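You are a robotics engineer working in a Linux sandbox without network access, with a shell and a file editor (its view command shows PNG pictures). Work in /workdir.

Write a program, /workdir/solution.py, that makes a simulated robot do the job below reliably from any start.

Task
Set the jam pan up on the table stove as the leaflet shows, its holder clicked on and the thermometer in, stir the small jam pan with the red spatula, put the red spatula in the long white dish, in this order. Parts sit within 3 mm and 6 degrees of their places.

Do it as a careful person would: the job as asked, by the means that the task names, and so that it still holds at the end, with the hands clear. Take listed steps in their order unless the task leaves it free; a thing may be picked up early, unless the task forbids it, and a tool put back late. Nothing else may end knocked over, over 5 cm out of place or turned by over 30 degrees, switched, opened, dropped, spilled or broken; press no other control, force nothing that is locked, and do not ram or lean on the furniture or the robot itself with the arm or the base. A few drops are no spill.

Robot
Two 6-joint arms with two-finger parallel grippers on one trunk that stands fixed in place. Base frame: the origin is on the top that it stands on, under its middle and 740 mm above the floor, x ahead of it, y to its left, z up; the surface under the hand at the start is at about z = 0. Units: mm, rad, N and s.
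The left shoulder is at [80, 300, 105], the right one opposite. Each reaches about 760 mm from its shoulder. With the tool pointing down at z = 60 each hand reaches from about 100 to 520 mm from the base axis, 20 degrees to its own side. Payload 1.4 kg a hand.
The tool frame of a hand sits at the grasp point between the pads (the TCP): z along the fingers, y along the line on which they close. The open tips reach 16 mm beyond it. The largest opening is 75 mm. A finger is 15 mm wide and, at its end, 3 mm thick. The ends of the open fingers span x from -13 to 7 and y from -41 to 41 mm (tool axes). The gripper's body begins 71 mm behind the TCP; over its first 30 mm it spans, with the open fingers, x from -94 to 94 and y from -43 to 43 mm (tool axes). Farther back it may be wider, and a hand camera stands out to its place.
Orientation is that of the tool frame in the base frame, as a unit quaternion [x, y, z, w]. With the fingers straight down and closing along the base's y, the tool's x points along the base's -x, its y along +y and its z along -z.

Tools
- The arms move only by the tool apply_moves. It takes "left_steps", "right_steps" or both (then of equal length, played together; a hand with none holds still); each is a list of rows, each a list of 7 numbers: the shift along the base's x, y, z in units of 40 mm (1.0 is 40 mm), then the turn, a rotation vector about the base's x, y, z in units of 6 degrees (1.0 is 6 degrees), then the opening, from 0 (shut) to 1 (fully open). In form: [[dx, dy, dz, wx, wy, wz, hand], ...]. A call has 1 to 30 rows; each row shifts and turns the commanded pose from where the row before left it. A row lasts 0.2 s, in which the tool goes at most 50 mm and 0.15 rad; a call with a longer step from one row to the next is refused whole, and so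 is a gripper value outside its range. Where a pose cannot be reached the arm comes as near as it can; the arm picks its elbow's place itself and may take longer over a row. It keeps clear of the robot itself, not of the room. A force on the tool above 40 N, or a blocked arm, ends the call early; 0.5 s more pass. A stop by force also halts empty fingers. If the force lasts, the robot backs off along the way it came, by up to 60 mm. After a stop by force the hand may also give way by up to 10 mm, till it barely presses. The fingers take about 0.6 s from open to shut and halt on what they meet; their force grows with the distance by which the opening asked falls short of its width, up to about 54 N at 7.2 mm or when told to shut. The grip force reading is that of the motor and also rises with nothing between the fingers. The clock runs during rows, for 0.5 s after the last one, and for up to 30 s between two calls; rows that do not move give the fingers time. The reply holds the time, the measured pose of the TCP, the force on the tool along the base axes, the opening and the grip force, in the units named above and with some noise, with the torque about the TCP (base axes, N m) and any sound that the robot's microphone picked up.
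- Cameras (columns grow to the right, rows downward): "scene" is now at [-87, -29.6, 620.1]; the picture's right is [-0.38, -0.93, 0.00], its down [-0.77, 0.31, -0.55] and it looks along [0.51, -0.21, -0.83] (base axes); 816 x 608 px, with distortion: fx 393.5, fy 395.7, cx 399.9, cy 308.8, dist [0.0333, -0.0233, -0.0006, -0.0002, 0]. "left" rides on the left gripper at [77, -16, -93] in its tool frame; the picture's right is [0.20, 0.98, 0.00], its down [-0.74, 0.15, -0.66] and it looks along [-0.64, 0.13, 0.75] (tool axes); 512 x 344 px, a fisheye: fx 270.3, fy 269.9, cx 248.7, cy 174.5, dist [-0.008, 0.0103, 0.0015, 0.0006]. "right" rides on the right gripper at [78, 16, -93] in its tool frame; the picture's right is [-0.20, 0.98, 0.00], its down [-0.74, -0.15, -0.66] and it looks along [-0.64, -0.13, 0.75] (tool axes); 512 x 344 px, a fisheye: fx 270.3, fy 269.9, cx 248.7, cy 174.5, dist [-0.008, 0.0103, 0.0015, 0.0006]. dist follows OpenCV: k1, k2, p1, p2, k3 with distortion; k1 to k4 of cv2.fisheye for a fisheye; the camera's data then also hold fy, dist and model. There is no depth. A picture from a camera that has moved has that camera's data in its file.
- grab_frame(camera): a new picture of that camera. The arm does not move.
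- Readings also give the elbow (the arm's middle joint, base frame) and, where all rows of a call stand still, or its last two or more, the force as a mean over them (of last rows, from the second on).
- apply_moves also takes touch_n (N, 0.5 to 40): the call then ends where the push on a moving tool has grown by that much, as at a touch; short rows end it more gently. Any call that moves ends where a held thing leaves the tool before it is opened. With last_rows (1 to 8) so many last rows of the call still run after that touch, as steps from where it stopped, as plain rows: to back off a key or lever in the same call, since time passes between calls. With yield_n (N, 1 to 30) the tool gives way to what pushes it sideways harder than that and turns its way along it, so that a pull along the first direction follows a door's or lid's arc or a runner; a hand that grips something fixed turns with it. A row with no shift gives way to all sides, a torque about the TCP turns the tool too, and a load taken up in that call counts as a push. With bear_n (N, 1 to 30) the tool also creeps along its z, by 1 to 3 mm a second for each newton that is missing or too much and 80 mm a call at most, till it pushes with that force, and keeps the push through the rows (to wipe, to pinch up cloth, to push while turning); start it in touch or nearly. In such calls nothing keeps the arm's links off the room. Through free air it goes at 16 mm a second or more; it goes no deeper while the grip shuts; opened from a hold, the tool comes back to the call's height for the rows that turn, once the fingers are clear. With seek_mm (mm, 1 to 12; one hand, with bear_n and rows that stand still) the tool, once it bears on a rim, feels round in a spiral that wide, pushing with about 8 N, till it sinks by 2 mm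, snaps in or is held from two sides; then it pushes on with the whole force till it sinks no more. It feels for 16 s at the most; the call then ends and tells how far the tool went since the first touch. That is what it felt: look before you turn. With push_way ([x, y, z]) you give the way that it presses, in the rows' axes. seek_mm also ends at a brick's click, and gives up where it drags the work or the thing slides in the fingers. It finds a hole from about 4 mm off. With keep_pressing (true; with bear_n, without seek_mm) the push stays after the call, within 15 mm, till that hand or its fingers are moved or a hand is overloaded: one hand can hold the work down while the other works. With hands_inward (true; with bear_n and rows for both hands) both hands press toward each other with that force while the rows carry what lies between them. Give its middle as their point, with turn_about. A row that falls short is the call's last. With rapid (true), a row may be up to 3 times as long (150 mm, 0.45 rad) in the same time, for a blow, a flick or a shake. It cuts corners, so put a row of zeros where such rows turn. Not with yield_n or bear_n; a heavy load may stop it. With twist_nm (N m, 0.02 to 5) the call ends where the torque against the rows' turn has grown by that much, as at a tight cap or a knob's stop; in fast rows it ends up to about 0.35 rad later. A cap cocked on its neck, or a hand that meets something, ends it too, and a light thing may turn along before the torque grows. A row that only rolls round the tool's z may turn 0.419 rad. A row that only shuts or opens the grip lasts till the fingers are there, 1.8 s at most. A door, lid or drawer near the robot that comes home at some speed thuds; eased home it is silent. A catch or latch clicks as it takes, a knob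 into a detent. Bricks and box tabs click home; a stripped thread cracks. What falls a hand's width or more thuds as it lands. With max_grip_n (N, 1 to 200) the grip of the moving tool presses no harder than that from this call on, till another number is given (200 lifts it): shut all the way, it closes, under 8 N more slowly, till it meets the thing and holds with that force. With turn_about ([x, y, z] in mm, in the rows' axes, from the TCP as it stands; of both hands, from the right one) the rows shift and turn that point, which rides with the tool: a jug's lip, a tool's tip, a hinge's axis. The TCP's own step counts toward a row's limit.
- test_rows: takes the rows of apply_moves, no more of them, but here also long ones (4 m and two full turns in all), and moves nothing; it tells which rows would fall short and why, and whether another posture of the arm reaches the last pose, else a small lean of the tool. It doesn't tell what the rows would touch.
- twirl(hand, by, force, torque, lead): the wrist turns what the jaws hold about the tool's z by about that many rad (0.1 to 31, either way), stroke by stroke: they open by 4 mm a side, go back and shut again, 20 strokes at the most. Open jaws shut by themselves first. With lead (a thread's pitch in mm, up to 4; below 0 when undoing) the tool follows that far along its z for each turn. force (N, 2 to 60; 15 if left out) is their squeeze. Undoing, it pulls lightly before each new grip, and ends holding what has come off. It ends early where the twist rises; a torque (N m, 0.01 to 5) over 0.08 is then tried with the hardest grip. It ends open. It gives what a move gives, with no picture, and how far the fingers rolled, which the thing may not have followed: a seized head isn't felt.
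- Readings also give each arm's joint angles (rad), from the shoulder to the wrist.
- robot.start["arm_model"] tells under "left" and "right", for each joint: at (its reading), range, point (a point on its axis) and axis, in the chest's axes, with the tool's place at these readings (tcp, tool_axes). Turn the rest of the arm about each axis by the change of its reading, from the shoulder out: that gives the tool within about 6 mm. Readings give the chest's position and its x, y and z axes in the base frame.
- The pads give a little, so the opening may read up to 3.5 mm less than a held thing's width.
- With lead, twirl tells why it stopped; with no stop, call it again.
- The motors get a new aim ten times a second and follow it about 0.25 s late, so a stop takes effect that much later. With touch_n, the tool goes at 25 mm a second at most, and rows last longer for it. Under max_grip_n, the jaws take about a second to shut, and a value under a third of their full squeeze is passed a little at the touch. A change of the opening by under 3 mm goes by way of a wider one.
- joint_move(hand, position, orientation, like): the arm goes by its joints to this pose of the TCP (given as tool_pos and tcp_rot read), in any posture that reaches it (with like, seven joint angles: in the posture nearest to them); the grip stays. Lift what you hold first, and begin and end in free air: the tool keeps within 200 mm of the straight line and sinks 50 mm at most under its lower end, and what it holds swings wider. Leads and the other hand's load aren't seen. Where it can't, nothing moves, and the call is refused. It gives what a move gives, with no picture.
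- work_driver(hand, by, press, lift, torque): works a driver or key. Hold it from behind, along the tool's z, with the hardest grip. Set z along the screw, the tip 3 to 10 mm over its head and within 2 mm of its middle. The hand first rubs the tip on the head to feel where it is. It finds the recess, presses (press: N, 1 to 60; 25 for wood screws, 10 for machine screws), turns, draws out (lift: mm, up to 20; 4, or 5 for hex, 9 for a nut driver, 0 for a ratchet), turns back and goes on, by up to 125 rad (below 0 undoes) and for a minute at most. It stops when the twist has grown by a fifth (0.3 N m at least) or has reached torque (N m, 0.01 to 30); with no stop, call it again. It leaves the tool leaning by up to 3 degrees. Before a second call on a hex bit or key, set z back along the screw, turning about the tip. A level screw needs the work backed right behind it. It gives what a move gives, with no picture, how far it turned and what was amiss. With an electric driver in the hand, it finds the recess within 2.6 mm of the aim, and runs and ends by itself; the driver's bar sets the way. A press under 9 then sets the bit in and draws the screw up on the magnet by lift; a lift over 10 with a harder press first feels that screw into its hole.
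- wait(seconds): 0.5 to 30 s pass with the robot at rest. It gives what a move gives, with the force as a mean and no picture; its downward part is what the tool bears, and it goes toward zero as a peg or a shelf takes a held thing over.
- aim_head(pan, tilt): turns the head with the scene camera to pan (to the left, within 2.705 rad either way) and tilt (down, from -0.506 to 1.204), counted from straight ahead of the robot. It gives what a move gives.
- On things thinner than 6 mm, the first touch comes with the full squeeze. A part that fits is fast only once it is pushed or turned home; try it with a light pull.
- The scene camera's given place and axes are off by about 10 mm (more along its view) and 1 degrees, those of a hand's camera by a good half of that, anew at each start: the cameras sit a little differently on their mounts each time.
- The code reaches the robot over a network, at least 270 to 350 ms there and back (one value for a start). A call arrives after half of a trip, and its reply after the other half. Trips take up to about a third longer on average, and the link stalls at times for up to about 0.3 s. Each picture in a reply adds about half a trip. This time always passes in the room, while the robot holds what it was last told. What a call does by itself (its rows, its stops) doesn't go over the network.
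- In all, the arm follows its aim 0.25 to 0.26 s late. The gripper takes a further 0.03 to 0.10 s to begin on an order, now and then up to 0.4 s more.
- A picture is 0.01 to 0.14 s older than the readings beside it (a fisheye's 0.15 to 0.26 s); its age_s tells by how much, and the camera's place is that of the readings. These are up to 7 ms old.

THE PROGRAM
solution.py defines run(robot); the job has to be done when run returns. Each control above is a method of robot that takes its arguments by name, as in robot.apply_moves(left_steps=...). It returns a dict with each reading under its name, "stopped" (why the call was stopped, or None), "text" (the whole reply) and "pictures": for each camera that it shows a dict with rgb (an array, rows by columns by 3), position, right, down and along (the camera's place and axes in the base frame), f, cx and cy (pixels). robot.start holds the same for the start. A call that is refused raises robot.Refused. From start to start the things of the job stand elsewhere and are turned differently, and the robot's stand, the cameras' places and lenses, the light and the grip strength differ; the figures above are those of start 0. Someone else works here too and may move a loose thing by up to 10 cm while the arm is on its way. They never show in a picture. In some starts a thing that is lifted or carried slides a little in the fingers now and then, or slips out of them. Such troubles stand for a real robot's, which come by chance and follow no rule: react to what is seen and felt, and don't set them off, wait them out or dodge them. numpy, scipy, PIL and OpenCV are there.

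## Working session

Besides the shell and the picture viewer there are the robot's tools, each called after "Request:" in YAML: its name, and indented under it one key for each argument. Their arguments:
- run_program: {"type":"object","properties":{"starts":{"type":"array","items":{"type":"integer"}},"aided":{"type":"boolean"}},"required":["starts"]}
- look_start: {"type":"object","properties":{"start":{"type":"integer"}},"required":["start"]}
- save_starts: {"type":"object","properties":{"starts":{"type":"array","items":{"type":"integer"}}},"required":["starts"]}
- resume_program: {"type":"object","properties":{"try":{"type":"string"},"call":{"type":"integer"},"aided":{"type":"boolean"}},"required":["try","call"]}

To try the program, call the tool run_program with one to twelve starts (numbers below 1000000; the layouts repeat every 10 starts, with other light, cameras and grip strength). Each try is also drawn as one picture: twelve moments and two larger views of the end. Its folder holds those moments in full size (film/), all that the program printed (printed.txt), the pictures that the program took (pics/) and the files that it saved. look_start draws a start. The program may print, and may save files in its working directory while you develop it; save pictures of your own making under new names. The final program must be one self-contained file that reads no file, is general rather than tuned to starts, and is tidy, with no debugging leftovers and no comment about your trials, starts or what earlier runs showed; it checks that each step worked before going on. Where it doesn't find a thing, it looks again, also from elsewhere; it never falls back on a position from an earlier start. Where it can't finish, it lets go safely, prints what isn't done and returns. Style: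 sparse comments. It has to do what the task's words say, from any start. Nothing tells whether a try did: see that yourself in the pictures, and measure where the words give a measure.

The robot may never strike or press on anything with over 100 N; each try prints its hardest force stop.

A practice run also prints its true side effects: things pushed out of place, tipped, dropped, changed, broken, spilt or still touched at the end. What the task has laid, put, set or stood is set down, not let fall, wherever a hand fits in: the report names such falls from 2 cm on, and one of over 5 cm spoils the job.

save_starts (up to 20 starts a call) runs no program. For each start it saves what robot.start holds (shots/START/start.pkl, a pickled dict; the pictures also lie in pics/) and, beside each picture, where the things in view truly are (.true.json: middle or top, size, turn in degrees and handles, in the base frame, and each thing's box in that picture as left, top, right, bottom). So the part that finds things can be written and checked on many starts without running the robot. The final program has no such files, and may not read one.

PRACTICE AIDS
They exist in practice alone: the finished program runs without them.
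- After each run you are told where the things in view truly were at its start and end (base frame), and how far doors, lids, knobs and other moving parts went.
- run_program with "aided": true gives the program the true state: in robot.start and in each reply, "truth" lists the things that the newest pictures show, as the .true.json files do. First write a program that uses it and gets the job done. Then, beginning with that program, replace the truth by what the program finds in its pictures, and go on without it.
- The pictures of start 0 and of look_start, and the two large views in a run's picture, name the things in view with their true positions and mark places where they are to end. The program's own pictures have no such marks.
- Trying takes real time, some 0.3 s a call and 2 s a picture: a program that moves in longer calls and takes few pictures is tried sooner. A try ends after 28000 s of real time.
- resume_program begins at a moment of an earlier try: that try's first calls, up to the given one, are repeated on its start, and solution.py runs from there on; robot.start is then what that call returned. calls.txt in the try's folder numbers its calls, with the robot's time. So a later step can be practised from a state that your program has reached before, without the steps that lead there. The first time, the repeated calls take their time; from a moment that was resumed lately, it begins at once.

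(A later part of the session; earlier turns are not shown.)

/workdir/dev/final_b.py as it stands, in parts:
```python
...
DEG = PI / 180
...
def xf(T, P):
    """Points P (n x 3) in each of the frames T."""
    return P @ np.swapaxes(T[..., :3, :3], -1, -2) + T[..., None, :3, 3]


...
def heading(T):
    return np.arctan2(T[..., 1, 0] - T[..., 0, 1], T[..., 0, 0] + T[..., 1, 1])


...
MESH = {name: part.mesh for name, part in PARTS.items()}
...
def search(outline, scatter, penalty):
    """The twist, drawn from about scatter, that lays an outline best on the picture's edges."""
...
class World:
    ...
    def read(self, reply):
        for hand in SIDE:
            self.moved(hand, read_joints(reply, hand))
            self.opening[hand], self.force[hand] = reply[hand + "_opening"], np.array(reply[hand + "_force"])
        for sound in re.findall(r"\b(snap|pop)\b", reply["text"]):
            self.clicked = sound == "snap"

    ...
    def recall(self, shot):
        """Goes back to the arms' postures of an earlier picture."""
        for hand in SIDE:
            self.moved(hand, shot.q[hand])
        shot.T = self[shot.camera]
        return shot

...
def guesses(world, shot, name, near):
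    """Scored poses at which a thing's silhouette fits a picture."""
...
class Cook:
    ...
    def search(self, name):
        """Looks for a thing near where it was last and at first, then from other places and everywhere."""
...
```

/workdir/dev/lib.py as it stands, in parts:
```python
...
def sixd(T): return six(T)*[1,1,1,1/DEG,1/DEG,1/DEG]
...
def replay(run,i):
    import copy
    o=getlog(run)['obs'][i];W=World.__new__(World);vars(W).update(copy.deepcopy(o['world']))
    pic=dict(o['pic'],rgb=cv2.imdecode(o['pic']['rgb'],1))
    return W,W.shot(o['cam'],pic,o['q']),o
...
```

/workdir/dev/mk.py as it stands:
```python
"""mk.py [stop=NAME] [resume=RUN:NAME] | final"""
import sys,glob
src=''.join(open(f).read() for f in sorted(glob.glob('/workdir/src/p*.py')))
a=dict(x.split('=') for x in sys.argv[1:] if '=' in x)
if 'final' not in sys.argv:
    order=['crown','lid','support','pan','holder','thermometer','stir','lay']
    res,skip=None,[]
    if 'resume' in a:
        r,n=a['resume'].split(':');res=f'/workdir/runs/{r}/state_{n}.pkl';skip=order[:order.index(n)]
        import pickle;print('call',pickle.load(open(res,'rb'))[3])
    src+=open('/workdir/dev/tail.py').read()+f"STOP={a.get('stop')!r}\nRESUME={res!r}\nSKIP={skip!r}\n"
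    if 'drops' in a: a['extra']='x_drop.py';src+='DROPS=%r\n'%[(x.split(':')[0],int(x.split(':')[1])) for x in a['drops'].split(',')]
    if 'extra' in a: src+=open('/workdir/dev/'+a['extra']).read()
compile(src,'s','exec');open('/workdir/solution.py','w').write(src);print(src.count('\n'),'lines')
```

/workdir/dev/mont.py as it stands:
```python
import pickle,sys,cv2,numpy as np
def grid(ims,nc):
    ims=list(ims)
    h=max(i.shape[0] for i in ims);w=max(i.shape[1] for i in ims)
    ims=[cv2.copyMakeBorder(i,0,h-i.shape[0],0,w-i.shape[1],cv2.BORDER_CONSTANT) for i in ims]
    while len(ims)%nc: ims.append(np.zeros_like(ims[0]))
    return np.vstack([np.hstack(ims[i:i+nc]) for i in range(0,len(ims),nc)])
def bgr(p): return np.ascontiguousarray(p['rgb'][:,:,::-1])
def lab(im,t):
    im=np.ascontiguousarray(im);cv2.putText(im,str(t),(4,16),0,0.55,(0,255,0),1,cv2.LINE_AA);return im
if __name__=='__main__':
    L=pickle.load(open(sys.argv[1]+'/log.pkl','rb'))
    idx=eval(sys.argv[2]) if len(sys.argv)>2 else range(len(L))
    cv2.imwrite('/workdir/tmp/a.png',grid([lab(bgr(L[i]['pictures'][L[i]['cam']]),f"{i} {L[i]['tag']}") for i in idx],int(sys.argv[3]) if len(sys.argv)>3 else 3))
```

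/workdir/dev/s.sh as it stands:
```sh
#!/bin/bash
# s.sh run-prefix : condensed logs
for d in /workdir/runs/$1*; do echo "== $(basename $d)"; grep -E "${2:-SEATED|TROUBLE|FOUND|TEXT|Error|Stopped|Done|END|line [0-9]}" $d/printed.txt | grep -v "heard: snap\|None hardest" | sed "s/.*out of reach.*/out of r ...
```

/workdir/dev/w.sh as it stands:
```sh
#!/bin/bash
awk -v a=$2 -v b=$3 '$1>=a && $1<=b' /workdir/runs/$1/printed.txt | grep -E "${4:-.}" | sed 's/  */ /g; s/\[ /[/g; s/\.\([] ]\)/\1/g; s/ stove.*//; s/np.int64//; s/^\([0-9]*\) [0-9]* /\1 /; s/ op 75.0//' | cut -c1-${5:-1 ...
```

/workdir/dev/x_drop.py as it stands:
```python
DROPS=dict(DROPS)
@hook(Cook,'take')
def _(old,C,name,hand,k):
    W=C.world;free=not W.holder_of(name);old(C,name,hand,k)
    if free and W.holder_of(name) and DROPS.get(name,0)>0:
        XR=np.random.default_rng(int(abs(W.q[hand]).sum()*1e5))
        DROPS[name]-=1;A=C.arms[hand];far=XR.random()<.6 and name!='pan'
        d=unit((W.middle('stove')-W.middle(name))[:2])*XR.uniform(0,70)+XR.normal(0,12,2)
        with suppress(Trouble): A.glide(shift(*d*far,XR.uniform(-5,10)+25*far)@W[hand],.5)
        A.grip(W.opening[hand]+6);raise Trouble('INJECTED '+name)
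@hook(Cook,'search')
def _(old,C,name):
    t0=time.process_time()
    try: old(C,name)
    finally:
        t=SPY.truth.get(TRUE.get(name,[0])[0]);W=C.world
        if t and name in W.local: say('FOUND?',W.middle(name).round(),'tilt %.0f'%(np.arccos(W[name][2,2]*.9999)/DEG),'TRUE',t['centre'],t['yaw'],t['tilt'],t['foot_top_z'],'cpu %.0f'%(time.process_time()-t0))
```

Request:
run_program:
  starts: [5210,7321,9432,11543,13654,15765,17876,19987,21098,23109,25217,27324]
  aided: true

```text
start 5210: the program ran to its end; ended at 983 s after 537 calls; force stops 0; side effects: none; picture: runs/039_start5210/film.png
truly, at the start (base frame, mm): table stove middle [329.0, -255.0, 36.0], turned 99.0 degrees; brass burner crown middle [354.0, -507.0, 18.0], turned -18.0 degrees; small burner lid middle [449.0, -503.0, 20.0], turned -178.0 degrees; pan support middle [218.0, 33.0, 32.0], turned -51.0 degrees; small jam pan middle [471.0, 72.0, 48.0], turned -91.0 degrees; sugar thermometer middle [368.0, -687.0, 28.0], turned -88.0 degrees; thermometer holder middle [246.0, -511.0, 40.0], turned -88.0 degrees; red spatula middle [358.0, -602.0, 28.0], turned -88.0 degrees; stove dish top [595.0, -630.0, 4.0], turned -90.0 degrees; blue t-shirt middle [354.0, 310.0, 32.0], its own corners (two of the hem, then the upper outer ends) [[350.0, 389.0, 1.0], [358.0, 317.0, 1.0], [256.0, 261.0, 1.0], [431.0, 365.0, 1.0]], the middle of its top edge [332.0, 226.0, 5.0], 20% lying open; tool board middle [367.0, -587.0, 20.0], turned -88.0 degrees; green jar cloth middle [628.0, 315.0, 15.0], its own corners [[594.0, 358.0, 3.0], [609.0, 224.0, 35.0], [683.0, 219.0, 10.0], [699.0, 363.0, 1.0]], 39% lying open; pan board middle [379.0, 49.0, 5.0], turned -91.0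 degrees; checked tea towel middle [330.0, -828.0, 26.0], its own corners [[342.0, -760.0, 1.0], [235.0, -794.0, 1.0], [270.0, -888.0, 1.0], [355.0, -780.0, 38.0]], 21% lying open
truly, at the end (base frame, mm): table stove middle [329.0, -255.0, 36.0], turned 99.0 degrees; pan support middle [324.0, -256.0, 78.0], turned -81.0 degrees; small jam pan middle [321.0, -256.0, 130.0], turned 98.0 degrees; sugar thermometer middle [264.0, -265.0, 199.0], turned -81.0 degrees; thermometer holder middle [257.0, -265.0, 167.0], turned 99.0 degrees; red spatula middle [601.0, -629.0, 9.0], turned 179.0 degrees; stove dish top [595.0, -630.0, 4.0], turned -90.0 degrees; pan board middle [379.0, 49.0, 5.0], turned -91.0 degrees; blue t-shirt middle [354.0, 310.0, 32.0], its own corners (two of the hem, then the upper outer ends) [[350.0, 389.0, 1.0], [358.0, 317.0, 1.0], [256.0, 261.0, 1.0], [431.0, 365.0, 1.0]], the middle of its top edge [332.0, 226.0, 5.0], 20% lying open; green jar cloth middle [628.0, 315.0, 15.0], its own corners [[594.0, 358.0, 3.0], [609.0, 224.0, 35.0], [683.0, 219.0, 10.0], [699.0, 363.0, 1.0]], 39% lying open; table stove leaflet middle [670.0, -255.0, 133.0], turned -90.0 degrees

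start 7321: the program ran to its end; ended at 546 s after 289 calls; force stops 0; side effects: none; picture: runs/039_start7321/film.png
truly, at the start (base frame, mm): table stove middle [273.0, 44.0, 36.0], turned 166.0 degrees; brass burner crown middle [347.0, -210.0, 18.0], turned -17.0 degrees; small burner lid middle [442.0, -206.0, 20.0], turned -177.0 degrees; pan support middle [257.0, 362.0, 32.0], turned 128.0 degrees; small jam pan middle [481.0, 385.0, 48.0], turned -90.0 degrees; sugar thermometer middle [362.0, -390.0, 28.0], turned -87.0 degrees; thermometer holder middle [239.0, -215.0, 40.0], turned -87.0 degrees; red spatula middle [351.0, -305.0, 28.0], turned -87.0 degrees; stove dish top [595.0, -330.0, 4.0], turned -90.0 degrees; tool board middle [360.0, -290.0, 20.0], turned -87.0 degrees; pan board middle [390.0, 360.0, 5.0], turned -90.0 degrees; long white dish middle [595.0, -330.0, 8.0], turned -90.0 degrees; checked tea towel middle [330.0, -528.0, 26.0], its own corners [[342.0, -460.0, 1.0], [235.0, -494.0, 1.0], [270.0, -588.0, 1.0], [355.0, -480.0, 38.0]], 21% lying open; blue t-shirt middle [354.0, 610.0, 32.0], its own corners (two of the hem, then the upper outer ends) [[350.0, 689.0, 1.0], [358.0, 617.0, 1.0], [256.0, 561.0, 1.0], [431.0, 665.0, 1.0]], the middle of its top edge [332.0, 526.0, 5.0], 20% lying open; table stove leaflet middle [670.0, 45.0, 133.0], turned -90.0 degrees; green jar cloth middle [628.0, 615.0, 15.0], its own corners [[594.0, 658.0, 3.0], [609.0, 524.0, 35.0], [683.0, 519.0, 10.0], [699.0, 663.0, 1.0]], 39% lying open
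truly, at the end (base frame, mm): table stove middle [273.0, 44.0, 36.0], turned 166.0 degrees; brass burner crown middle [271.0, 38.0, 64.0], turned 166.0 degrees; pan support middle [271.0, 37.0, 78.0], turned 76.0 degrees; small jam pan middle [272.0, 34.0, 130.0], turned 166.0 degrees; sugar thermometer middle [258.0, -23.0, 199.0], turned -14.0 degrees; thermometer holder middle [256.0, -29.0, 167.0], turned 166.0 degrees; red spatula middle [597.0, -328.0, 9.0], turned -1.0 degrees; stove dish top [595.0, -330.0, 4.0], turned -90.0 degrees; pan board middle [390.0, 360.0, 5.0], turned -90.0 degrees; blue t-shirt middle [354.0, 610.0, 32.0], its own corners (two of the hem, then the upper outer ends) [[350.0, 689.0, 1.0], [358.0, 617.0, 1.0], [256.0, 561.0, 1.0], [431.0, 665.0, 1.0]], the middle of its top edge [332.0, 526.0, 5.0], 20% lying open; tool board middle [360.0, -290.0, 20.0], turned -87.0 degrees; green jar cloth middle [628.0, 615.0, 15.0], its own corners [[594.0, 658.0, 3.0], [609.0, 524.0, 35.0], [683.0, 519.0, 10.0], [699.0, 663.0, 1.0]], 39% lying open

start 9432: the program ran to its end; ended at 675 s after 337 calls; force stops 0; side effects: none; picture: runs/039_start9432/film.png
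truly, at the start (base frame, mm): table stove middle [310.0, -268.0, 36.0], turned 170.0 degrees; brass burner crown middle [361.0, -506.0, 18.0], turned -19.0 degrees; small burner lid middle [456.0, -505.0, 20.0], turned -179.0 degrees; pan support middle [229.0, 80.0, 32.0], turned -77.0 degrees; small jam pan middle [455.0, 82.0, 48.0], turned -92.0 degrees; sugar thermometer middle [371.0, -686.0, 28.0], turned -89.0 degrees; thermometer holder middle [253.0, -508.0, 40.0], turned -89.0 degrees; red spatula middle [363.0, -601.0, 28.0], turned -89.0 degrees; blue t-shirt middle [354.0, 310.0, 32.0], its own corners (two of the hem, then the upper outer ends) [[350.0, 389.0, 1.0], [358.0, 317.0, 1.0], [256.0, 261.0, 1.0], [431.0, 365.0, 1.0]], the middle of its top edge [332.0, 226.0, 5.0], 20% lying open; green jar cloth middle [628.0, 315.0, 15.0], its own corners [[594.0, 358.0, 3.0], [609.0, 224.0, 35.0], [683.0, 219.0, 10.0], [699.0, 363.0, 1.0]], 39% lying open; pan board middle [363.0, 59.0, 5.0], turned -92.0 degrees; table stove leaflet middle [670.0, -255.0, 133.0], turned -90.0 degrees; tool board middle [372.0, -586.0, 20.0], turned -89.0 degrees; long white dish middle [595.0, -630.0, 8.0], turned -90.0 degrees
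truly, at the end (base frame, mm): table stove middle [310.0, -268.0, 36.0], turned 170.0 degrees; pan support middle [309.0, -274.0, 78.0], turned -100.0 degrees; small jam pan middle [308.0, -277.0, 130.0], turned 169.0 degrees; sugar thermometer middle [297.0, -334.0, 199.0], turned -11.0 degrees; thermometer holder middle [296.0, -340.0, 167.0], turned 169.0 degrees; red spatula middle [600.0, -632.0, 9.0], turned -2.0 degrees; stove dish top [595.0, -630.0, 4.0], turned -90.0 degrees; pan board middle [363.0, 59.0, 5.0], turned -92.0 degrees; blue t-shirt middle [354.0, 310.0, 32.0], its own corners (two of the hem, then the upper outer ends) [[350.0, 389.0, 1.0], [358.0, 317.0, 1.0], [256.0, 261.0, 1.0], [431.0, 365.0, 1.0]], the middle of its top edge [332.0, 226.0, 5.0], 20% lying open; green jar cloth middle [628.0, 315.0, 15.0], its own corners [[594.0, 358.0, 3.0], [609.0, 224.0, 35.0], [683.0, 219.0, 10.0], [699.0, 363.0, 1.0]], 39% lying open; tool board middle [372.0, -586.0, 20.0], turned -89.0 degrees

start 11543: the program ran to its end; ended at 581 s after 328 calls; force stops 0; side effects: none; picture: runs/039_start11543/film.png
truly, at the start (base frame, mm): table stove middle [254.0, 44.0, 36.0], turned 174.0 degrees; brass burner crown middle [355.0, -200.0, 18.0], turned -20.0 degrees; small burner lid middle [450.0, -201.0, 20.0], turned 180.0 degrees; pan support middle [300.0, 322.0, 32.0], turned -91.0 degrees; small jam pan middle [476.0, 386.0, 48.0], turned -91.0 degrees; sugar thermometer middle [362.0, -380.0, 28.0], turned -90.0 degrees; thermometer holder middle [247.0, -200.0, 40.0], turned -90.0 degrees; red spatula middle [354.0, -295.0, 28.0], turned -90.0 degrees; stove dish top [595.0, -330.0, 4.0], turned -90.0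 degrees; tool board middle [364.0, -280.0, 20.0], turned -90.0 degrees; pan board middle [385.0, 363.0, 5.0], turned -91.0 degrees; long white dish middle [595.0, -330.0, 8.0], turned -90.0 degrees; checked tea towel middle [330.0, -528.0, 26.0], its own corners [[342.0, -460.0, 1.0], [235.0, -494.0, 1.0], [270.0, -588.0, 1.0], [355.0, -480.0, 38.0]], 21% lying open; blue t-shirt middle [354.0, 610.0, 32.0], its own corners (two of the hem, then the upper outer ends) [[350.0, 689.0, 1.0], [358.0, 617.0, 1.0], [256.0, 561.0, 1.0], [431.0, 665.0, 1.0]], the middle of its top edge [332.0, 526.0, 5.0], 20% lying open; table stove leaflet middle [670.0, 45.0, 133.0], turned -90.0 degrees; green jar cloth middle [628.0, 615.0, 15.0], its own corners [[594.0, 658.0, 3.0], [609.0, 524.0, 35.0], [683.0, 519.0, 10.0], [699.0, 663.0, 1.0]], 39% lying open
truly, at the end (base frame, mm): table stove middle [254.0, 44.0, 36.0], turned 174.0 degrees; pan support middle [254.0, 38.0, 78.0], turned -96.0 degrees; small jam pan middle [253.0, 35.0, 130.0], turned 174.0 degrees; sugar thermometer middle [248.0, -24.0, 199.0], turned -6.0 degrees; thermometer holder middle [246.0, -30.0, 167.0], turned 174.0 degrees; red spatula middle [598.0, -327.0, 9.0], turned 0.0 degrees; stove dish top [595.0, -330.0, 4.0], turned -90.0 degrees; pan board middle [385.0, 363.0, 5.0], turned -91.0 degrees; tool board middle [364.0, -280.0, 20.0], turned -90.0 degrees; table stove leaflet middle [670.0, 45.0, 133.0], turned -90.0 degrees; blue t-shirt middle [354.0, 610.0, 32.0], its own corners (two of the hem, then the upper outer ends) [[350.0, 689.0, 1.0], [358.0, 617.0, 1.0], [256.0, 561.0, 1.0], [431.0, 665.0, 1.0]], the middle of its top edge [332.0, 526.0, 5.0], 20% lying open

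start 13654: the program ran to its end; ended at 561 s after 297 calls; force stops 0; side effects: none; picture: runs/039_start13654/film.png
truly, at the start (base frame, mm): table stove middle [383.0, -242.0, 36.0], turned -75.0 degrees; brass burner crown middle [363.0, -504.0, 18.0], turned -19.0 degrees; small burner lid middle [458.0, -503.0, 20.0], turned -179.0 degrees; pan support middle [253.0, 75.0, 32.0], turned 9.0 degrees; small jam pan middle [481.0, 85.0, 48.0], turned -90.0 degrees; sugar thermometer middle [372.0, -684.0, 28.0], turned -89.0 degrees; thermometer holder middle [255.0, -505.0, 40.0], turned -89.0 degrees; red spatula middle [364.0, -599.0, 28.0], turned -89.0 degrees; stove dish top [595.0, -630.0, 4.0], turned -90.0 degrees; blue t-shirt middle [353.0, 310.0, 32.0], its own corners (two of the hem, then the upper outer ends) [[350.0, 389.0, 1.0], [358.0, 317.0, 1.0], [256.0, 261.0, 1.0], [431.0, 365.0, 1.0]], the middle of its top edge [332.0, 226.0, 5.0], 20% lying open; tool board middle [374.0, -584.0, 20.0], turned -89.0 degrees; green jar cloth middle [628.0, 315.0, 15.0], its own corners [[594.0, 358.0, 3.0], [609.0, 224.0, 35.0], [683.0, 219.0, 10.0], [699.0, 363.0, 1.0]], 39% lying open; pan board middle [390.0, 60.0, 5.0], turned -90.0 degrees; checked tea towel middle [330.0, -828.0, 26.0], its own corners [[342.0, -760.0, 1.0], [235.0, -794.0, 1.0], [270.0, -888.0, 1.0], [355.0, -780.0, 38.0]], 21% lying open
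truly, at the end (base frame, mm): table stove middle [383.0, -242.0, 36.0], turned -75.0 degrees; pan support middle [389.0, -241.0, 78.0], turned -75.0 degrees; small jam pan middle [392.0, -240.0, 130.0], turned -75.0 degrees; sugar thermometer middle [449.0, -225.0, 199.0], turned -75.0 degrees; thermometer holder middle [455.0, -224.0, 167.0], turned -75.0 degrees; red spatula middle [595.0, -630.0, 9.0], turned 0.0 degrees; stove dish top [595.0, -630.0, 4.0], turned -90.0 degrees; blue t-shirt middle [354.0, 310.0, 32.0], its own corners (two of the hem, then the upper outer ends) [[350.0, 389.0, 1.0], [358.0, 317.0, 1.0], [256.0, 261.0, 1.0], [431.0, 365.0, 1.0]], the middle of its top edge [332.0, 226.0, 5.0], 20% lying open; pan board middle [390.0, 60.0, 5.0], turned -90.0 degrees; green jar cloth middle [628.0, 315.0, 15.0], its own corners [[594.0, 358.0, 3.0], [609.0, 224.0, 35.0], [683.0, 219.0, 10.0], [699.0, 363.0, 1.0]], 39% lying open

start 15765: the program ran to its end; ended at 627 s after 333 calls; force stops 0; side effects: none; picture: runs/039_start15765/film.png
truly, at the start (base frame, mm): table stove middle [274.0, 56.0, 36.0], turned 92.0 degrees; brass burner crown middle [346.0, -202.0, 18.0], turned -18.0 degrees; small burner lid middle [441.0, -198.0, 20.0], turned -178.0 degrees; pan support middle [301.0, 314.0, 32.0], turned -92.0 degrees; small jam pan middle [478.0, 377.0, 48.0], turned -92.0 degrees; sugar thermometer middle [360.0, -381.0, 28.0], turned -88.0 degrees; thermometer holder middle [238.0, -206.0, 40.0], turned -88.0 degrees; red spatula middle [349.0, -297.0, 28.0], turned -88.0 degrees; stove dish top [595.0, -330.0, 4.0], turned -90.0 degrees; tool board middle [359.0, -281.0, 20.0], turned -88.0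 degrees; pan board middle [386.0, 354.0, 5.0], turned -92.0 degrees; long white dish middle [595.0, -330.0, 8.0], turned -90.0 degrees; checked tea towel middle [330.0, -528.0, 26.0], its own corners [[342.0, -460.0, 1.0], [235.0, -494.0, 1.0], [270.0, -588.0, 1.0], [355.0, -480.0, 38.0]], 21% lying open; blue t-shirt middle [354.0, 610.0, 32.0], its own corners (two of the hem, then the upper outer ends) [[350.0, 689.0, 1.0], [358.0, 617.0, 1.0], [256.0, 561.0, 1.0], [431.0, 665.0, 1.0]], the middle of its top edge [332.0, 526.0, 5.0], 20% lying open; table stove leaflet middle [670.0, 45.0, 133.0], turned -90.0 degrees; green jar cloth middle [628.0, 615.0, 15.0], its own corners [[594.0, 658.0, 3.0], [609.0, 524.0, 35.0], [683.0, 519.0, 10.0], [699.0, 663.0, 1.0]], 39% lying open
truly, at the end (base frame, mm): table stove middle [274.0, 56.0, 36.0], turned 92.0 degrees; pan support middle [269.0, 56.0, 78.0], turned -88.0 degrees; small jam pan middle [265.0, 56.0, 130.0], turned 93.0 degrees; sugar thermometer middle [206.0, 51.0, 199.0], turned -88.0 degrees; thermometer holder middle [200.0, 52.0, 167.0], turned 92.0 degrees; red spatula middle [598.0, -330.0, 9.0], turned -180.0 degrees; stove dish top [595.0, -330.0, 4.0], turned -90.0 degrees; tool board middle [359.0, -281.0, 20.0], turned -88.0 degrees

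start 17876: the program ran to its end; ended at 666 s after 343 calls; force stops 0; side effects: none; picture: runs/039_start17876/film.png
truly, at the start (base frame, mm): table stove middle [385.0, -279.0, 36.0], turned -81.0 degrees; brass burner crown middle [357.0, -496.0, 18.0], turned -22.0 degrees; small burner lid middle [452.0, -499.0, 20.0], turned 178.0 degrees; pan support middle [249.0, 91.0, 32.0], turned 14.0 degrees; small jam pan middle [481.0, 85.0, 48.0], turned -90.0 degrees; sugar thermometer middle [358.0, -676.0, 28.0], turned -92.0 degrees; thermometer holder middle [249.0, -493.0, 40.0], turned -92.0 degrees; red spatula middle [354.0, -591.0, 28.0], turned -92.0 degrees; stove dish top [595.0, -630.0, 4.0], turned -90.0 degrees; blue t-shirt middle [353.0, 310.0, 32.0], its own corners (two of the hem, then the upper outer ends) [[350.0, 389.0, 1.0], [358.0, 317.0, 1.0], [256.0, 261.0, 1.0], [431.0, 365.0, 1.0]], the middle of its top edge [332.0, 226.0, 5.0], 20% lying open; tool board middle [364.0, -576.0, 20.0], turned -92.0 degrees; green jar cloth middle [628.0, 315.0, 15.0], its own corners [[594.0, 358.0, 3.0], [609.0, 224.0, 35.0], [683.0, 219.0, 10.0], [699.0, 363.0, 1.0]], 39% lying open; pan board middle [390.0, 60.0, 5.0], turned -90.0 degrees; checked tea towel middle [330.0, -828.0, 26.0], its own corners [[342.0, -760.0, 1.0], [235.0, -794.0, 1.0], [270.0, -888.0, 1.0], [355.0, -780.0, 38.0]], 21% lying open
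truly, at the end (base frame, mm): table stove middle [385.0, -279.0, 36.0], turned -81.0 degrees; pan support middle [392.0, -278.0, 78.0], turned -81.0 degrees; small jam pan middle [396.0, -278.0, 130.0], turned -81.0 degrees; sugar thermometer middle [455.0, -268.0, 199.0], turned -83.0 degrees; thermometer holder middle [460.0, -268.0, 167.0], turned -81.0 degrees; red spatula middle [597.0, -632.0, 9.0], turned 0.0 degrees; stove dish top [595.0, -630.0, 4.0], turned -90.0 degrees; pan board middle [390.0, 60.0, 5.0], turned -90.0 degrees; blue t-shirt middle [354.0, 310.0, 32.0], its own corners (two of the hem, then the upper outer ends) [[350.0, 389.0, 1.0], [358.0, 317.0, 1.0], [256.0, 261.0, 1.0], [431.0, 365.0, 1.0]], the middle of its top edge [332.0, 226.0, 5.0], 20% lying open; tool board middle [364.0, -576.0, 20.0], turned -92.0 degrees

start 19987: the program ran to its end; ended at 636 s after 321 calls; force stops 0; side effects: none; picture: runs/039_start19987/film.png
truly, at the start (base frame, mm): table stove middle [408.0, -271.0, 36.0], turned 99.0 degrees; brass burner crown middle [350.0, -506.0, 18.0], turned -25.0 degrees; small burner lid middle [445.0, -515.0, 20.0], turned 175.0 degrees; pan support middle [219.0, 59.0, 32.0], turned -104.0 degrees; small jam pan middle [489.0, 52.0, 48.0], turned 176.0 degrees; sugar thermometer middle [341.0, -686.0, 28.0], turned -95.0 degrees; thermometer holder middle [243.0, -496.0, 40.0], turned -95.0 degrees; red spatula middle [342.0, -601.0, 28.0], turned -95.0 degrees; stove dish top [595.0, -630.0, 4.0], turned -90.0 degrees; blue t-shirt middle [354.0, 310.0, 32.0], its own corners (two of the hem, then the upper outer ends) [[350.0, 389.0, 1.0], [358.0, 317.0, 1.0], [256.0, 261.0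, 1.0], [431.0, 365.0, 1.0]], the middle of its top edge [332.0, 226.0, 5.0], 20% lying open; tool board middle [353.0, -587.0, 20.0], turned -95.0 degrees; green jar cloth middle [628.0, 315.0, 15.0], its own corners [[594.0, 358.0, 3.0], [609.0, 224.0, 35.0], [683.0, 219.0, 10.0], [699.0, 363.0, 1.0]], 39% lying open; pan board middle [368.0, 58.0, 5.0], turned -92.0 degrees; checked tea towel middle [330.0, -828.0, 26.0], its own corners [[342.0, -760.0, 1.0], [235.0, -794.0, 1.0], [270.0, -888.0, 1.0], [355.0, -780.0, 38.0]], 21% lying open
truly, at the end (base frame, mm): table stove middle [408.0, -271.0, 36.0], turned 99.0 degrees; pan support middle [402.0, -271.0, 78.0], turned -171.0 degrees; small jam pan middle [397.0, -271.0, 130.0], turned 99.0 degrees; sugar thermometer middle [340.0, -281.0, 199.0], turned -81.0 degrees; thermometer holder middle [334.0, -281.0, 167.0], turned 98.0 degrees; red spatula middle [595.0, -629.0, 9.0], turned -1.0 degrees; stove dish top [595.0, -630.0, 4.0], turned -90.0 degrees; pan board middle [368.0, 58.0, 5.0], turned -92.0 degrees; blue t-shirt middle [354.0, 310.0, 32.0], its own corners (two of the hem, then the upper outer ends) [[350.0, 389.0, 1.0], [358.0, 317.0, 1.0], [256.0, 261.0, 1.0], [431.0, 365.0, 1.0]], the middle of its top edge [332.0, 226.0, 5.0], 20% lying open; green jar cloth middle [628.0, 315.0, 15.0], its own corners [[594.0, 358.0, 3.0], [609.0, 224.0, 35.0], [683.0, 219.0, 10.0], [699.0, 363.0, 1.0]], 39% lying open; tool board middle [353.0, -587.0, 20.0], turned -95.0 degrees; table stove leaflet middle [670.0, -255.0, 133.0], turned -90.0 degrees

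start 21098: the program ran to its end; ended at 807 s after 406 calls; force stops 0; side effects: none; picture: runs/039_start21098/film.png
truly, at the start (base frame, mm): table stove middle [305.0, -264.0, 36.0], turned 15.0 degrees; brass burner crown middle [365.0, -495.0, 18.0], turned -20.0 degrees; small burner lid middle [460.0, -495.0, 20.0], turned 180.0 degrees; pan support middle [244.0, 44.0, 32.0], turned -110.0 degrees; small jam pan middle [454.0, 80.0, 48.0], turned -91.0 degrees; sugar thermometer middle [373.0, -675.0, 28.0], turned -90.0 degrees; thermometer holder middle [257.0, -495.0, 40.0], turned -90.0 degrees; red spatula middle [365.0, -590.0, 28.0], turned -90.0 degrees; stove dish top [595.0, -630.0, 4.0], turned -90.0 degrees; blue t-shirt middle [354.0, 310.0, 32.0], its own corners (two of the hem, then the upper outer ends) [[350.0, 389.0, 1.0], [358.0, 317.0, 1.0], [256.0, 261.0, 1.0], [431.0, 365.0, 1.0]], the middle of its top edge [332.0, 226.0, 5.0], 20% lying open; tool board middle [375.0, -575.0, 20.0], turned -90.0 degrees; green jar cloth middle [628.0, 315.0, 15.0], its own corners [[594.0, 358.0, 3.0], [609.0, 224.0, 35.0], [683.0, 219.0, 10.0], [699.0, 363.0, 1.0]], 39% lying open; pan board middle [363.0, 57.0, 5.0], turned -91.0 degrees; checked tea towel middle [330.0, -828.0, 26.0], its own corners [[342.0, -760.0, 1.0], [235.0, -794.0, 1.0], [270.0, -888.0, 1.0], [355.0, -780.0, 38.0]], 21% lying open
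truly, at the end (base frame, mm): table stove middle [305.0, -264.0, 36.0], turned 15.0 degrees; pan support middle [302.0, -258.0, 78.0], turned -165.0 degrees; small jam pan middle [303.0, -254.0, 130.0], turned 14.0 degrees; sugar thermometer middle [289.0, -197.0, 199.0], turned 14.0 degrees; thermometer holder middle [288.0, -192.0, 167.0], turned 14.0 degrees; red spatula middle [596.0, -628.0, 9.0], turned 179.0 degrees; stove dish top [595.0, -630.0, 4.0], turned -90.0 degrees; pan board middle [363.0, 57.0, 5.0], turned -91.0 degrees; blue t-shirt middle [354.0, 310.0, 32.0], its own corners (two of the hem, then the upper outer ends) [[350.0, 389.0, 1.0], [358.0, 317.0, 1.0], [256.0, 261.0, 1.0], [431.0, 365.0, 1.0]], the middle of its top edge [332.0, 226.0, 5.0], 20% lying open; table stove leaflet middle [667.0, -240.0, 133.0], turned -92.0 degrees; green jar cloth middle [628.0, 315.0, 15.0], its own corners [[594.0, 358.0, 3.0], [609.0, 224.0, 35.0], [683.0, 219.0, 10.0], [699.0, 363.0, 1.0]], 39% lying open; tool board middle [375.0, -575.0, 20.0], turned -90.0 degrees

start 23109: the program ran to its end; ended at 665 s after 332 calls; force stops 0; side effects: none; picture: runs/039_start23109/film.png
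truly, at the start (base frame, mm): table stove middle [376.0, -256.0, 36.0], turned -97.0 degrees; brass burner crown middle [365.0, -495.0, 18.0], turned -20.0 degrees; small burner lid middle [460.0, -495.0, 20.0], turned 180.0 degrees; pan support middle [241.0, 77.0, 32.0], turned -157.0 degrees; small jam pan middle [468.0, 75.0, 48.0], turned -91.0 degrees; sugar thermometer middle [373.0, -675.0, 28.0], turned -90.0 degrees; thermometer holder middle [257.0, -495.0, 40.0], turned -90.0 degrees; red spatula middle [365.0, -590.0, 28.0], turned -90.0 degrees; stove dish top [595.0, -630.0, 4.0], turned -90.0 degrees; blue t-shirt middle [353.0, 310.0, 32.0], its own corners (two of the hem, then the upper outer ends) [[350.0, 389.0, 1.0], [358.0, 317.0, 1.0], [256.0, 261.0, 1.0], [431.0, 365.0, 1.0]], the middle of its top edge [332.0, 226.0, 5.0], 20% lying open; green jar cloth middle [628.0, 315.0, 15.0], its own corners [[594.0, 358.0, 3.0], [609.0, 224.0, 35.0], [683.0, 219.0, 10.0], [699.0, 363.0, 1.0]], 39% lying open; pan board middle [376.0, 51.0, 5.0], turned -91.0 degrees; table stove leaflet middle [670.0, -227.0, 133.0], turned -89.0 degrees; tool board middle [375.0, -575.0, 20.0], turned -90.0 degrees; long white dish middle [595.0, -630.0, 8.0], turned -90.0 degrees
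truly, at the end (base frame, mm): table stove middle [376.0, -256.0, 36.0], turned -97.0 degrees; pan support middle [381.0, -256.0, 78.0], turned 173.0 degrees; small jam pan middle [384.0, -257.0, 130.0], turned -96.0 degrees; sugar thermometer middle [443.0, -263.0, 199.0], turned -97.0 degrees; thermometer holder middle [448.0, -264.0, 167.0], turned -96.0 degrees; red spatula middle [598.0, -631.0, 9.0], turned -1.0 degrees; stove dish top [595.0, -630.0, 4.0], turned -90.0 degrees; blue t-shirt middle [354.0, 310.0, 32.0], its own corners (two of the hem, then the upper outer ends) [[350.0, 389.0, 1.0], [358.0, 317.0, 1.0], [256.0, 261.0, 1.0], [431.0, 365.0, 1.0]], the middle of its top edge [332.0, 226.0, 5.0], 20% lying open; pan board middle [376.0, 51.0, 5.0], turned -91.0 degrees; tool board middle [375.0, -575.0, 20.0], turned -90.0 degrees; green jar cloth middle [628.0, 315.0, 15.0], its own corners [[594.0, 358.0, 3.0], [609.0, 224.0, 35.0], [683.0, 219.0, 10.0], [699.0, 363.0, 1.0]], 39% lying open

start 25217: the program ran to its end; ended at 776 s after 401 calls; force stops 0; side effects: none; picture: runs/039_start25217/film.png
truly, at the start (base frame, mm): table stove middle [408.0, -271.0, 36.0], turned 99.0 degrees; brass burner crown middle [350.0, -506.0, 18.0], turned -25.0 degrees; small burner lid middle [445.0, -515.0, 20.0], turned 175.0 degrees; pan support middle [219.0, 59.0, 32.0], turned -104.0 degrees; small jam pan middle [489.0, 52.0, 48.0], turned 176.0 degrees; sugar thermometer middle [341.0, -686.0, 28.0], turned -95.0 degrees; thermometer holder middle [243.0, -496.0, 40.0], turned -95.0 degrees; red spatula middle [342.0, -601.0, 28.0], turned -95.0 degrees; stove dish top [595.0, -630.0, 4.0], turned -90.0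 degrees; blue t-shirt middle [354.0, 310.0, 32.0], its own corners (two of the hem, then the upper outer ends) [[350.0, 389.0, 1.0], [358.0, 317.0, 1.0], [256.0, 261.0, 1.0], [431.0, 365.0, 1.0]], the middle of its top edge [332.0, 226.0, 5.0], 20% lying open; tool board middle [353.0, -587.0, 20.0], turned -95.0 degrees; green jar cloth middle [628.0, 315.0, 15.0], its own corners [[594.0, 358.0, 3.0], [609.0, 224.0, 35.0], [683.0, 219.0, 10.0], [699.0, 363.0, 1.0]], 39% lying open; pan board middle [368.0, 58.0, 5.0], turned -92.0 degrees; checked tea towel middle [330.0, -828.0, 26.0], its own corners [[342.0, -760.0, 1.0], [235.0, -794.0, 1.0], [270.0, -888.0, 1.0], [355.0, -780.0, 38.0]], 21% lying open
truly, at the end (base frame, mm): table stove middle [408.0, -271.0, 36.0], turned 99.0 degrees; pan support middle [400.0, -271.0, 78.0], turned -171.0 degrees; small jam pan middle [397.0, -271.0, 130.0], turned 98.0 degrees; sugar thermometer middle [339.0, -279.0, 199.0], turned -82.0 degrees; thermometer holder middle [333.0, -279.0, 167.0], turned 97.0 degrees; red spatula middle [597.0, -626.0, 9.0], turned -2.0 degrees; stove dish top [595.0, -630.0, 4.0], turned -90.0 degrees; pan board middle [368.0, 57.0, 5.0], turned -92.0 degrees; blue t-shirt middle [354.0, 310.0, 32.0], its own corners (two of the hem, then the upper outer ends) [[350.0, 389.0, 1.0], [358.0, 317.0, 1.0], [256.0, 261.0, 1.0], [431.0, 365.0, 1.0]], the middle of its top edge [332.0, 226.0, 5.0], 20% lying open; tool board middle [353.0, -587.0, 20.0], turned -95.0 degrees; green jar cloth middle [628.0, 315.0, 15.0], its own corners [[594.0, 358.0, 3.0], [609.0, 224.0, 35.0], [683.0, 219.0, 10.0], [699.0, 363.0, 1.0]], 39% lying open

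start 27324: the program ran to its end; ended at 1260 s after 427 calls; force stops 0; side effects: none; picture: runs/039_start27324/film.png
truly, at the start (base frame, mm): table stove middle [383.0, -242.0, 36.0], turned -75.0 degrees; brass burner crown middle [363.0, -504.0, 18.0], turned -19.0 degrees; small burner lid middle [458.0, -503.0, 20.0], turned -179.0 degrees; pan support middle [253.0, 75.0, 32.0], turned 9.0 degrees; small jam pan middle [481.0, 85.0, 48.0], turned -90.0 degrees; sugar thermometer middle [372.0, -684.0, 28.0], turned -89.0 degrees; thermometer holder middle [255.0, -505.0, 40.0], turned -89.0 degrees; red spatula middle [364.0, -599.0, 28.0], turned -89.0 degrees; stove dish top [595.0, -630.0, 4.0], turned -90.0 degrees; blue t-shirt middle [353.0, 310.0, 32.0], its own corners (two of the hem, then the upper outer ends) [[350.0, 389.0, 1.0], [358.0, 317.0, 1.0], [256.0, 261.0, 1.0], [431.0, 365.0, 1.0]], the middle of its top edge [332.0, 226.0, 5.0], 20% lying open; tool board middle [374.0, -584.0, 20.0], turned -89.0 degrees; green jar cloth middle [628.0, 315.0, 15.0], its own corners [[594.0, 358.0, 3.0], [609.0, 224.0, 35.0], [683.0, 219.0, 10.0], [699.0, 363.0, 1.0]], 39% lying open; pan board middle [390.0, 60.0, 5.0], turned -90.0 degrees; checked tea towel middle [330.0, -828.0, 26.0], its own corners [[342.0, -760.0, 1.0], [235.0, -794.0, 1.0], [270.0, -888.0, 1.0], [355.0, -780.0, 38.0]], 21% lying open
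truly, at the end (base frame, mm): table stove middle [383.0, -242.0, 36.0], turned -75.0 degrees; brass burner crown middle [388.0, -242.0, 64.0], turned -75.0 degrees; small burner lid middle [387.0, -242.0, 74.0], turned -135.0 degrees; pan support middle [357.0, -152.0, 83.0], turned -26.0 degrees; small jam pan middle [481.0, 85.0, 48.0], turned -90.0 degrees; sugar thermometer middle [372.0, -684.0, 28.0], turned -89.0 degrees; thermometer holder middle [255.0, -505.0, 40.0], turned -89.0 degrees; red spatula middle [364.0, -599.0, 28.0], turned -89.0 degrees; stove dish top [595.0, -630.0, 4.0], turned -90.0 degrees; blue t-shirt middle [354.0, 310.0, 32.0], its own corners (two of the hem, then the upper outer ends) [[350.0, 389.0, 1.0], [358.0, 317.0, 1.0], [256.0, 261.0, 1.0], [431.0, 365.0, 1.0]], the middle of its top edge [332.0, 226.0, 5.0], 20% lying open; pan board middle [390.0, 60.0, 5.0], turned -90.0 degrees; green jar cloth middle [628.0, 315.0, 15.0], its own corners [[594.0, 358.0, 3.0], [609.0, 224.0, 35.0], [683.0, 219.0, 10.0], [699.0, 363.0, 1.0]], 39% lying open; table stove leaflet middle [670.0, -255.0, 133.0], turned -90.0 degrees
```

```bash
cd /workdir/dev; python mk.py final; ./s.sh 039 "TROUBLE|FOUND|TEXT|Error|Stopped|Done|line [0-9]" | cut -c1-130
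```

```text
2070 lines
== 039_start11543
101 TROUBLE the lid does not go down into its place
Done: the stove is set up, the jam is stirred and the spatula lies in the dish.
== 039_start13654
Done: the stove is set up, the jam is stirred and the spatula lies in the dish.
== 039_start15765
Done: the stove is set up, the jam is stirred and the spatula lies in the dish.
== 039_start17876
Done: the stove is set up, the jam is stirred and the spatula lies in the dish.
== 039_start19987
Done: the stove is set up, the jam is stirred and the spatula lies in the dish.
== 039_start21098
out of reach
Done: the stove is set up, the jam is stirred and the spatula lies in the dish.
== 039_start23109
32 FOUND thermometer [270.8 -673.8 25.5 -69.7 69 -70.4]
Done: the stove is set up, the jam is stirred and the spatula lies in the dish.
== 039_start25217
263 TROUBLE the left hand does not get to its aim
Done: the stove is set up, the jam is stirred and the spatula lies in the dish.
== 039_start27324
71 TEXT stopped in row 15 SLIP
71 TROUBLE the right arm stopped in row 15 SLIP
124 TROUBLE the support is nowhere to be seen
176 TROUBLE the support is nowhere to be seen
226 TROUBLE the support is nowhere to be seen
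276 TROUBLE the support is nowhere to be seen
326 TROUBLE the support is nowhere to be seen
376 TROUBLE the support is nowhere to be seen
Stopped because the support is nowhere to be seen.
== 039_start5210
135 TEXT stopped in row 13 SLIP
135 TROUBLE the right arm stopped in row 13 SLIP
148 FOUND pan [430 17.5 9.7 -0.7 0.2 -149.1]
Done: the stove is set up, the jam is stirred and the spatula lies in the dish.
== 039_start7321
Done: the stove is set up, the jam is stirred and the spatula lies in the dish.
== 039_start9432
27 FOUND thermometer [266.7 -685.4 30.3 -68.1 71.1 -65.7]
Done: the stove is set up, the jam is stirred and the spatula lies in the dish.
```

```bash
cd /workdir/dev; ./w.sh 039_start27324 64 90 . 170; cat y.py; grep -n "see#" ../runs/039_start27324/printed.txt | tail -2
```

```text
64 go r 4 [219 20 68] off [-0.4 -1.2 -0.2] F [0 -0 2] op 27.9
65 see#27 right suppo 0.99/0.85 d1.1
65 steer 2 calls [-0.8 1 0.7 -0 -0.1 -0.1]
66 go r 3 [224 26 44] off [0.2 0.4 0.3] F [-0 -1 2] op 27.9
67 see#28 right suppo 1.02/0.78 d0.6
67 steer 2 calls [0.3 -0.2 -0.4 -0 -0.1 -0.2]
68 grip right (0, 200) 5.8 53.0
69 go r 5 [222 25 71] off [-1.5 -2 -2.4] F [-1 0 -6] op 5.8
70 see#29 right suppo 1.04/0.73 d0.7
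70 PLAN support ('finish', 'right', (0))
71 TEXT stopped in row 15 (right hand): the held thing left the tool; the commanded pose is now the measured one stopped in row 15 (right hand): the held thing left the t
71 TROUBLE the right arm stopped in row 15 (right hand): the held thing left the tool; the commanded pose is now the measured one
72 grip right (0, 200) 0.0 40.4
73 grip right (np.float64(25.8),) 26.0 0.0
74 go r 5 [332 -209 162] off [-1.7 -0.1 1.9] F [1 -1 -2] op 26.0
75 go l 15 [379 -106 187] off [-4.2 -2.1 -3.3] F [-7 4 -3]
76 go r 6 [310 -245 160] off [1.1 -0.7 -0.5] F [0 1 2]
80 go l 10 [214 53 185] off [0.6 -0.6 3.8] F [2 -2 1]
81 go r 9 [384 33 135] off [0.4 -0.3 -1.6] F [-6 -3 -1]
85 go l 9 [215 -147 145] off [-0.5 -0.2 -1.2] F [1 0 2]
86 go r 11 [342 -268 206] off [0.2 2.5 0.7] F [4 1 2]
90 go l 10 [174 69 219] off [1.9 -1.8 3 ] F [-1 -1 -3]
"""y.py run/i ... : whole pictures with the prior belief drawn"""
from lib import *
ims=[]
for a in sys.argv[1:]:
    if '/' in a: run,a=a.split('/')
    W,sh,o=replay(run,int(a));im=overlay(W,sh,1,(o.get('names') or list(W.things()))[:2]+W.riders('left')+W.riders('right'))
    if sh.fisheye: im=np.ascontiguousarray(im[::-1,::-1])
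    else: im=np.ascontiguousarray(im[40:384,150:662])
    ims.append(label(im,run[-2:]+'/'+a))
while len(ims)%3 and len(ims)>3: ims.append(0*ims[0])
show(np.vstack([np.hstack(ims[i:i+3]) for i in range(0,len(ims),3)]))
75:67 131     see#28 right suppo 1.02/0.78 d0.6
79:70 135     see#29 right suppo 1.04/0.73 d0.7
```

```bash
cd /workdir/dev; python y.py 039_start27324/30 31 32 36 37 38; cat > t6.py <<'E'
from lib import *
W,sh,o=replay('039_start27324',32)
print([t for t in o['truth'] if t['name']=='pan support'],sixd(W['support']),sixd(W['stove']))
E
python t6.py
```

```text
[{'name': 'pan support', 'centre': [353.0, -162.0, 84.0], 'size': [176.0, 176.0, 43.0], 'yaw': -26.0, 'tilt': 14, 'foot_top_z': [35.0, 134.0]}] [ 394.24 -242.78   84.1     0.47   -0.84  -29.92] [ 389.87 -245.44    0.02   -0.09    0.06  -75.83]
```

View /workdir/tmp/a.png

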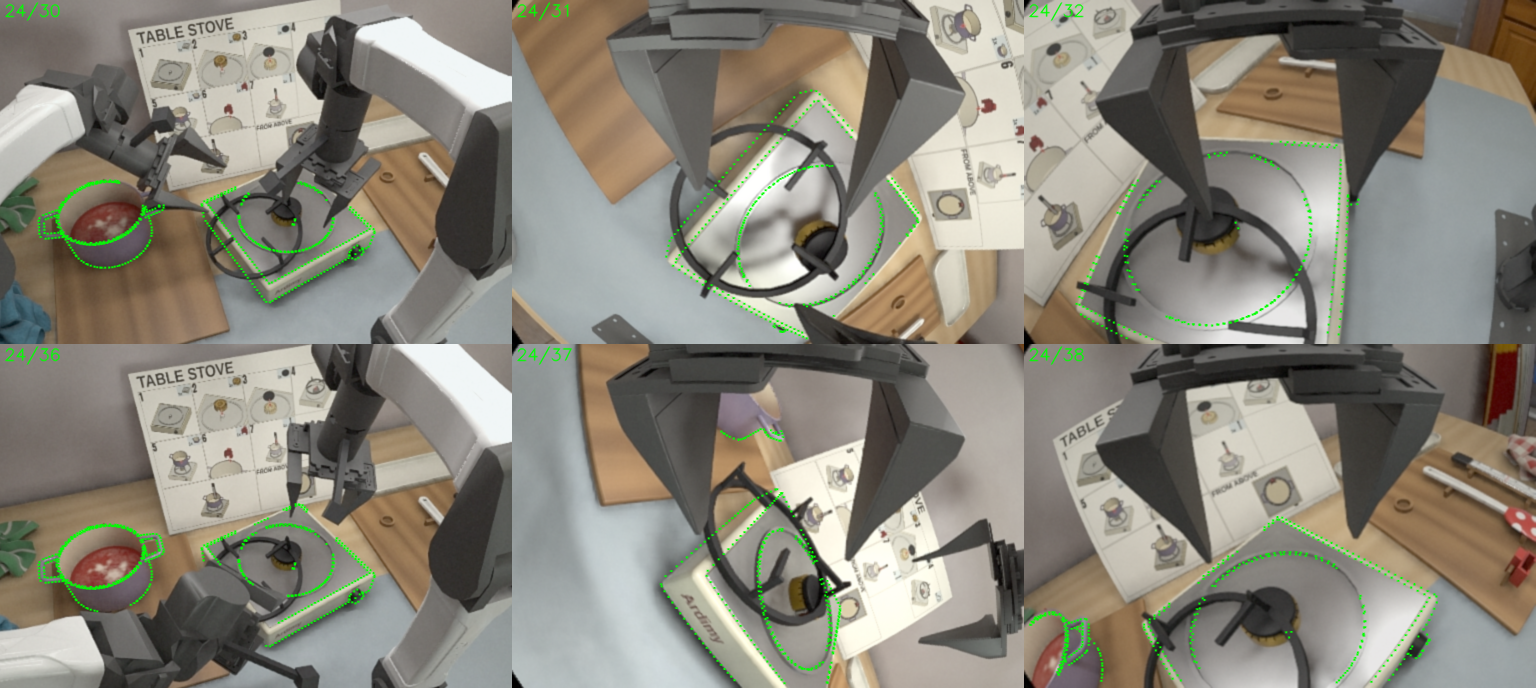

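```bash
cd /workdir/dev; cat > t6.py <<'E'
from lib import *
import re
for f in sorted(glob.glob('/workdir/runs/*/printed.txt')):
    L=open(f).read().split('\n');name=None
    for i,l in enumerate(L):
        m=re.search(r'PLAN (\w+)',l)
        if m: name=m.group(1)
        if 'TEXT' in l and 'left the tool' in l:
            fd=[x for x in L[i:i+80] if 'FOUND '+name in x][:1]
            print(f.split('/')[3],name,re.sub(r' +',' ',fd[0].split(name)[1]) if fd else '-')
run='039_start27324';n='support'
R=[replay(run,i) for i in range(30,33)];W=R[-1][0];shots=[r[1] for r in R]
for s in shots:
    t=time.time();G=guesses(W,W.recall(s),n,np.array([394,-242,50.]))
    print(s.camera,'%.1fs'%(time.time()-t),*['%d %s %d;'%(g[0],xf(g[2],MESH[n].middle)[0].round(),heading(g[2])/DEG%90) for g in G[:5]])
E
python t6.py
```

```text
021_start456780 pan  [ 420.6 30.1 11.1 -0.4 -0. -146.9]
021_start57 thermometer  [ 422.3 -694.6 26.4 -70.2 -68.1 63.6]
021_start59 pan  [459. 80. 10.4 -0.1 0.8 -94.4]
021_start59 thermometer  [ 621.3 -487.7 19.5 17.9 -126.1 120. ]
024_start60 lid  [ 393.4 -439.9 0.5 -26.1 -2.5 2. ]
024_start61 pan  [485.1 381.9 -1.3 -4.2 -3.2 -95.9]
024_start67 support  [221. 77. 4.6 0.4 0.1 30.8]
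025_start72 lid  [ 417.8 -432.2 -5.9 -9.9 -0.5 -1.8]
025_start72 holder  [ 289.2 -422.5 8.1 -77.2 59. -55.1]
025_start75 pan  [469.8 370.4 4.9 -0.2 -0.1 -97.8]
025_start78 support  [253.8 50.9 3.9 0.3 0.2 25.4]
026_start125 thermometer  [ 256.2 -389.8 19.7 -70.1 67.4 -66.3]
026_start126 pan  [475.7 86.2 9.9 -0.2 0.6 -93.6]
026_start126 spatula -
027_start131 pan  [495.3 387.2 8.4 -0. 0.5 -94.9]
027_start134 crown  [ 357.8 -507.4 9.4 0.5 -0.6 -22.7]
027_start134 support  [241.2 -4.1 10.7 0.1 0.2 37.6]
027_start134 thermometer -
027_start138 crown  [ 363.1 -485. 7.4 -0.6 -0.1 -19.2]
027_start138 crown  [ 365.4 -483.9 9. 0.9 0.3 -21.2]
029_start145 thermometer  [ 262.8 -387.5 24.3 -70.7 66.2 -66.6]
030_start151 support  [263.4 364.2 9.2 -0.1 -0.3 -7.6]
030_start153 support  [300.6 261.6 10.6 -0.1 0.4 35.9]
030_start155 lid  [ 419.7 -176.9 10.9 -5.3 -2.4 -0.6]
030_start157 lid  [ 439. -416.4 -1.8 0. -0. 0.8]
031_start163 lid  [247.4 40. 66.6 0.3 0.4 70.1]
031_start166 thermometer  [ 257. -672.9 28.3 -66.6 72.3 -67.7]
039_start27324 support -
039_start5210 pan  [ 430. 17.5 9.7 -0.7 0.2 -149.1]
scene camera 0.2s 126 [ 358. -168.   77.] 22; 126 [ 355. -170.   77.] 17; 126 [ 355. -170.   75.] 17; 125 [ 360. -168.   75.] 22; 121 [ 360. -170.   75.] 26;
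left camera 0.2s 134 [ 358. -172.   75.] 17; 130 [ 358. -172.   77.] 17; 124 [ 358. -172.   77.] 22; 124 [ 355. -172.   75.] 22; 123 [ 358. -178.   77.] 8;
right camera 0.2s 103 [ 368. -182.   77.] 30; 103 [ 362. -182.   77.] 4; 102 [ 362. -180.   77.] 26; 102 [ 362. -182.   75.] 4; 101 [ 365. -185.   77.] 13;
```

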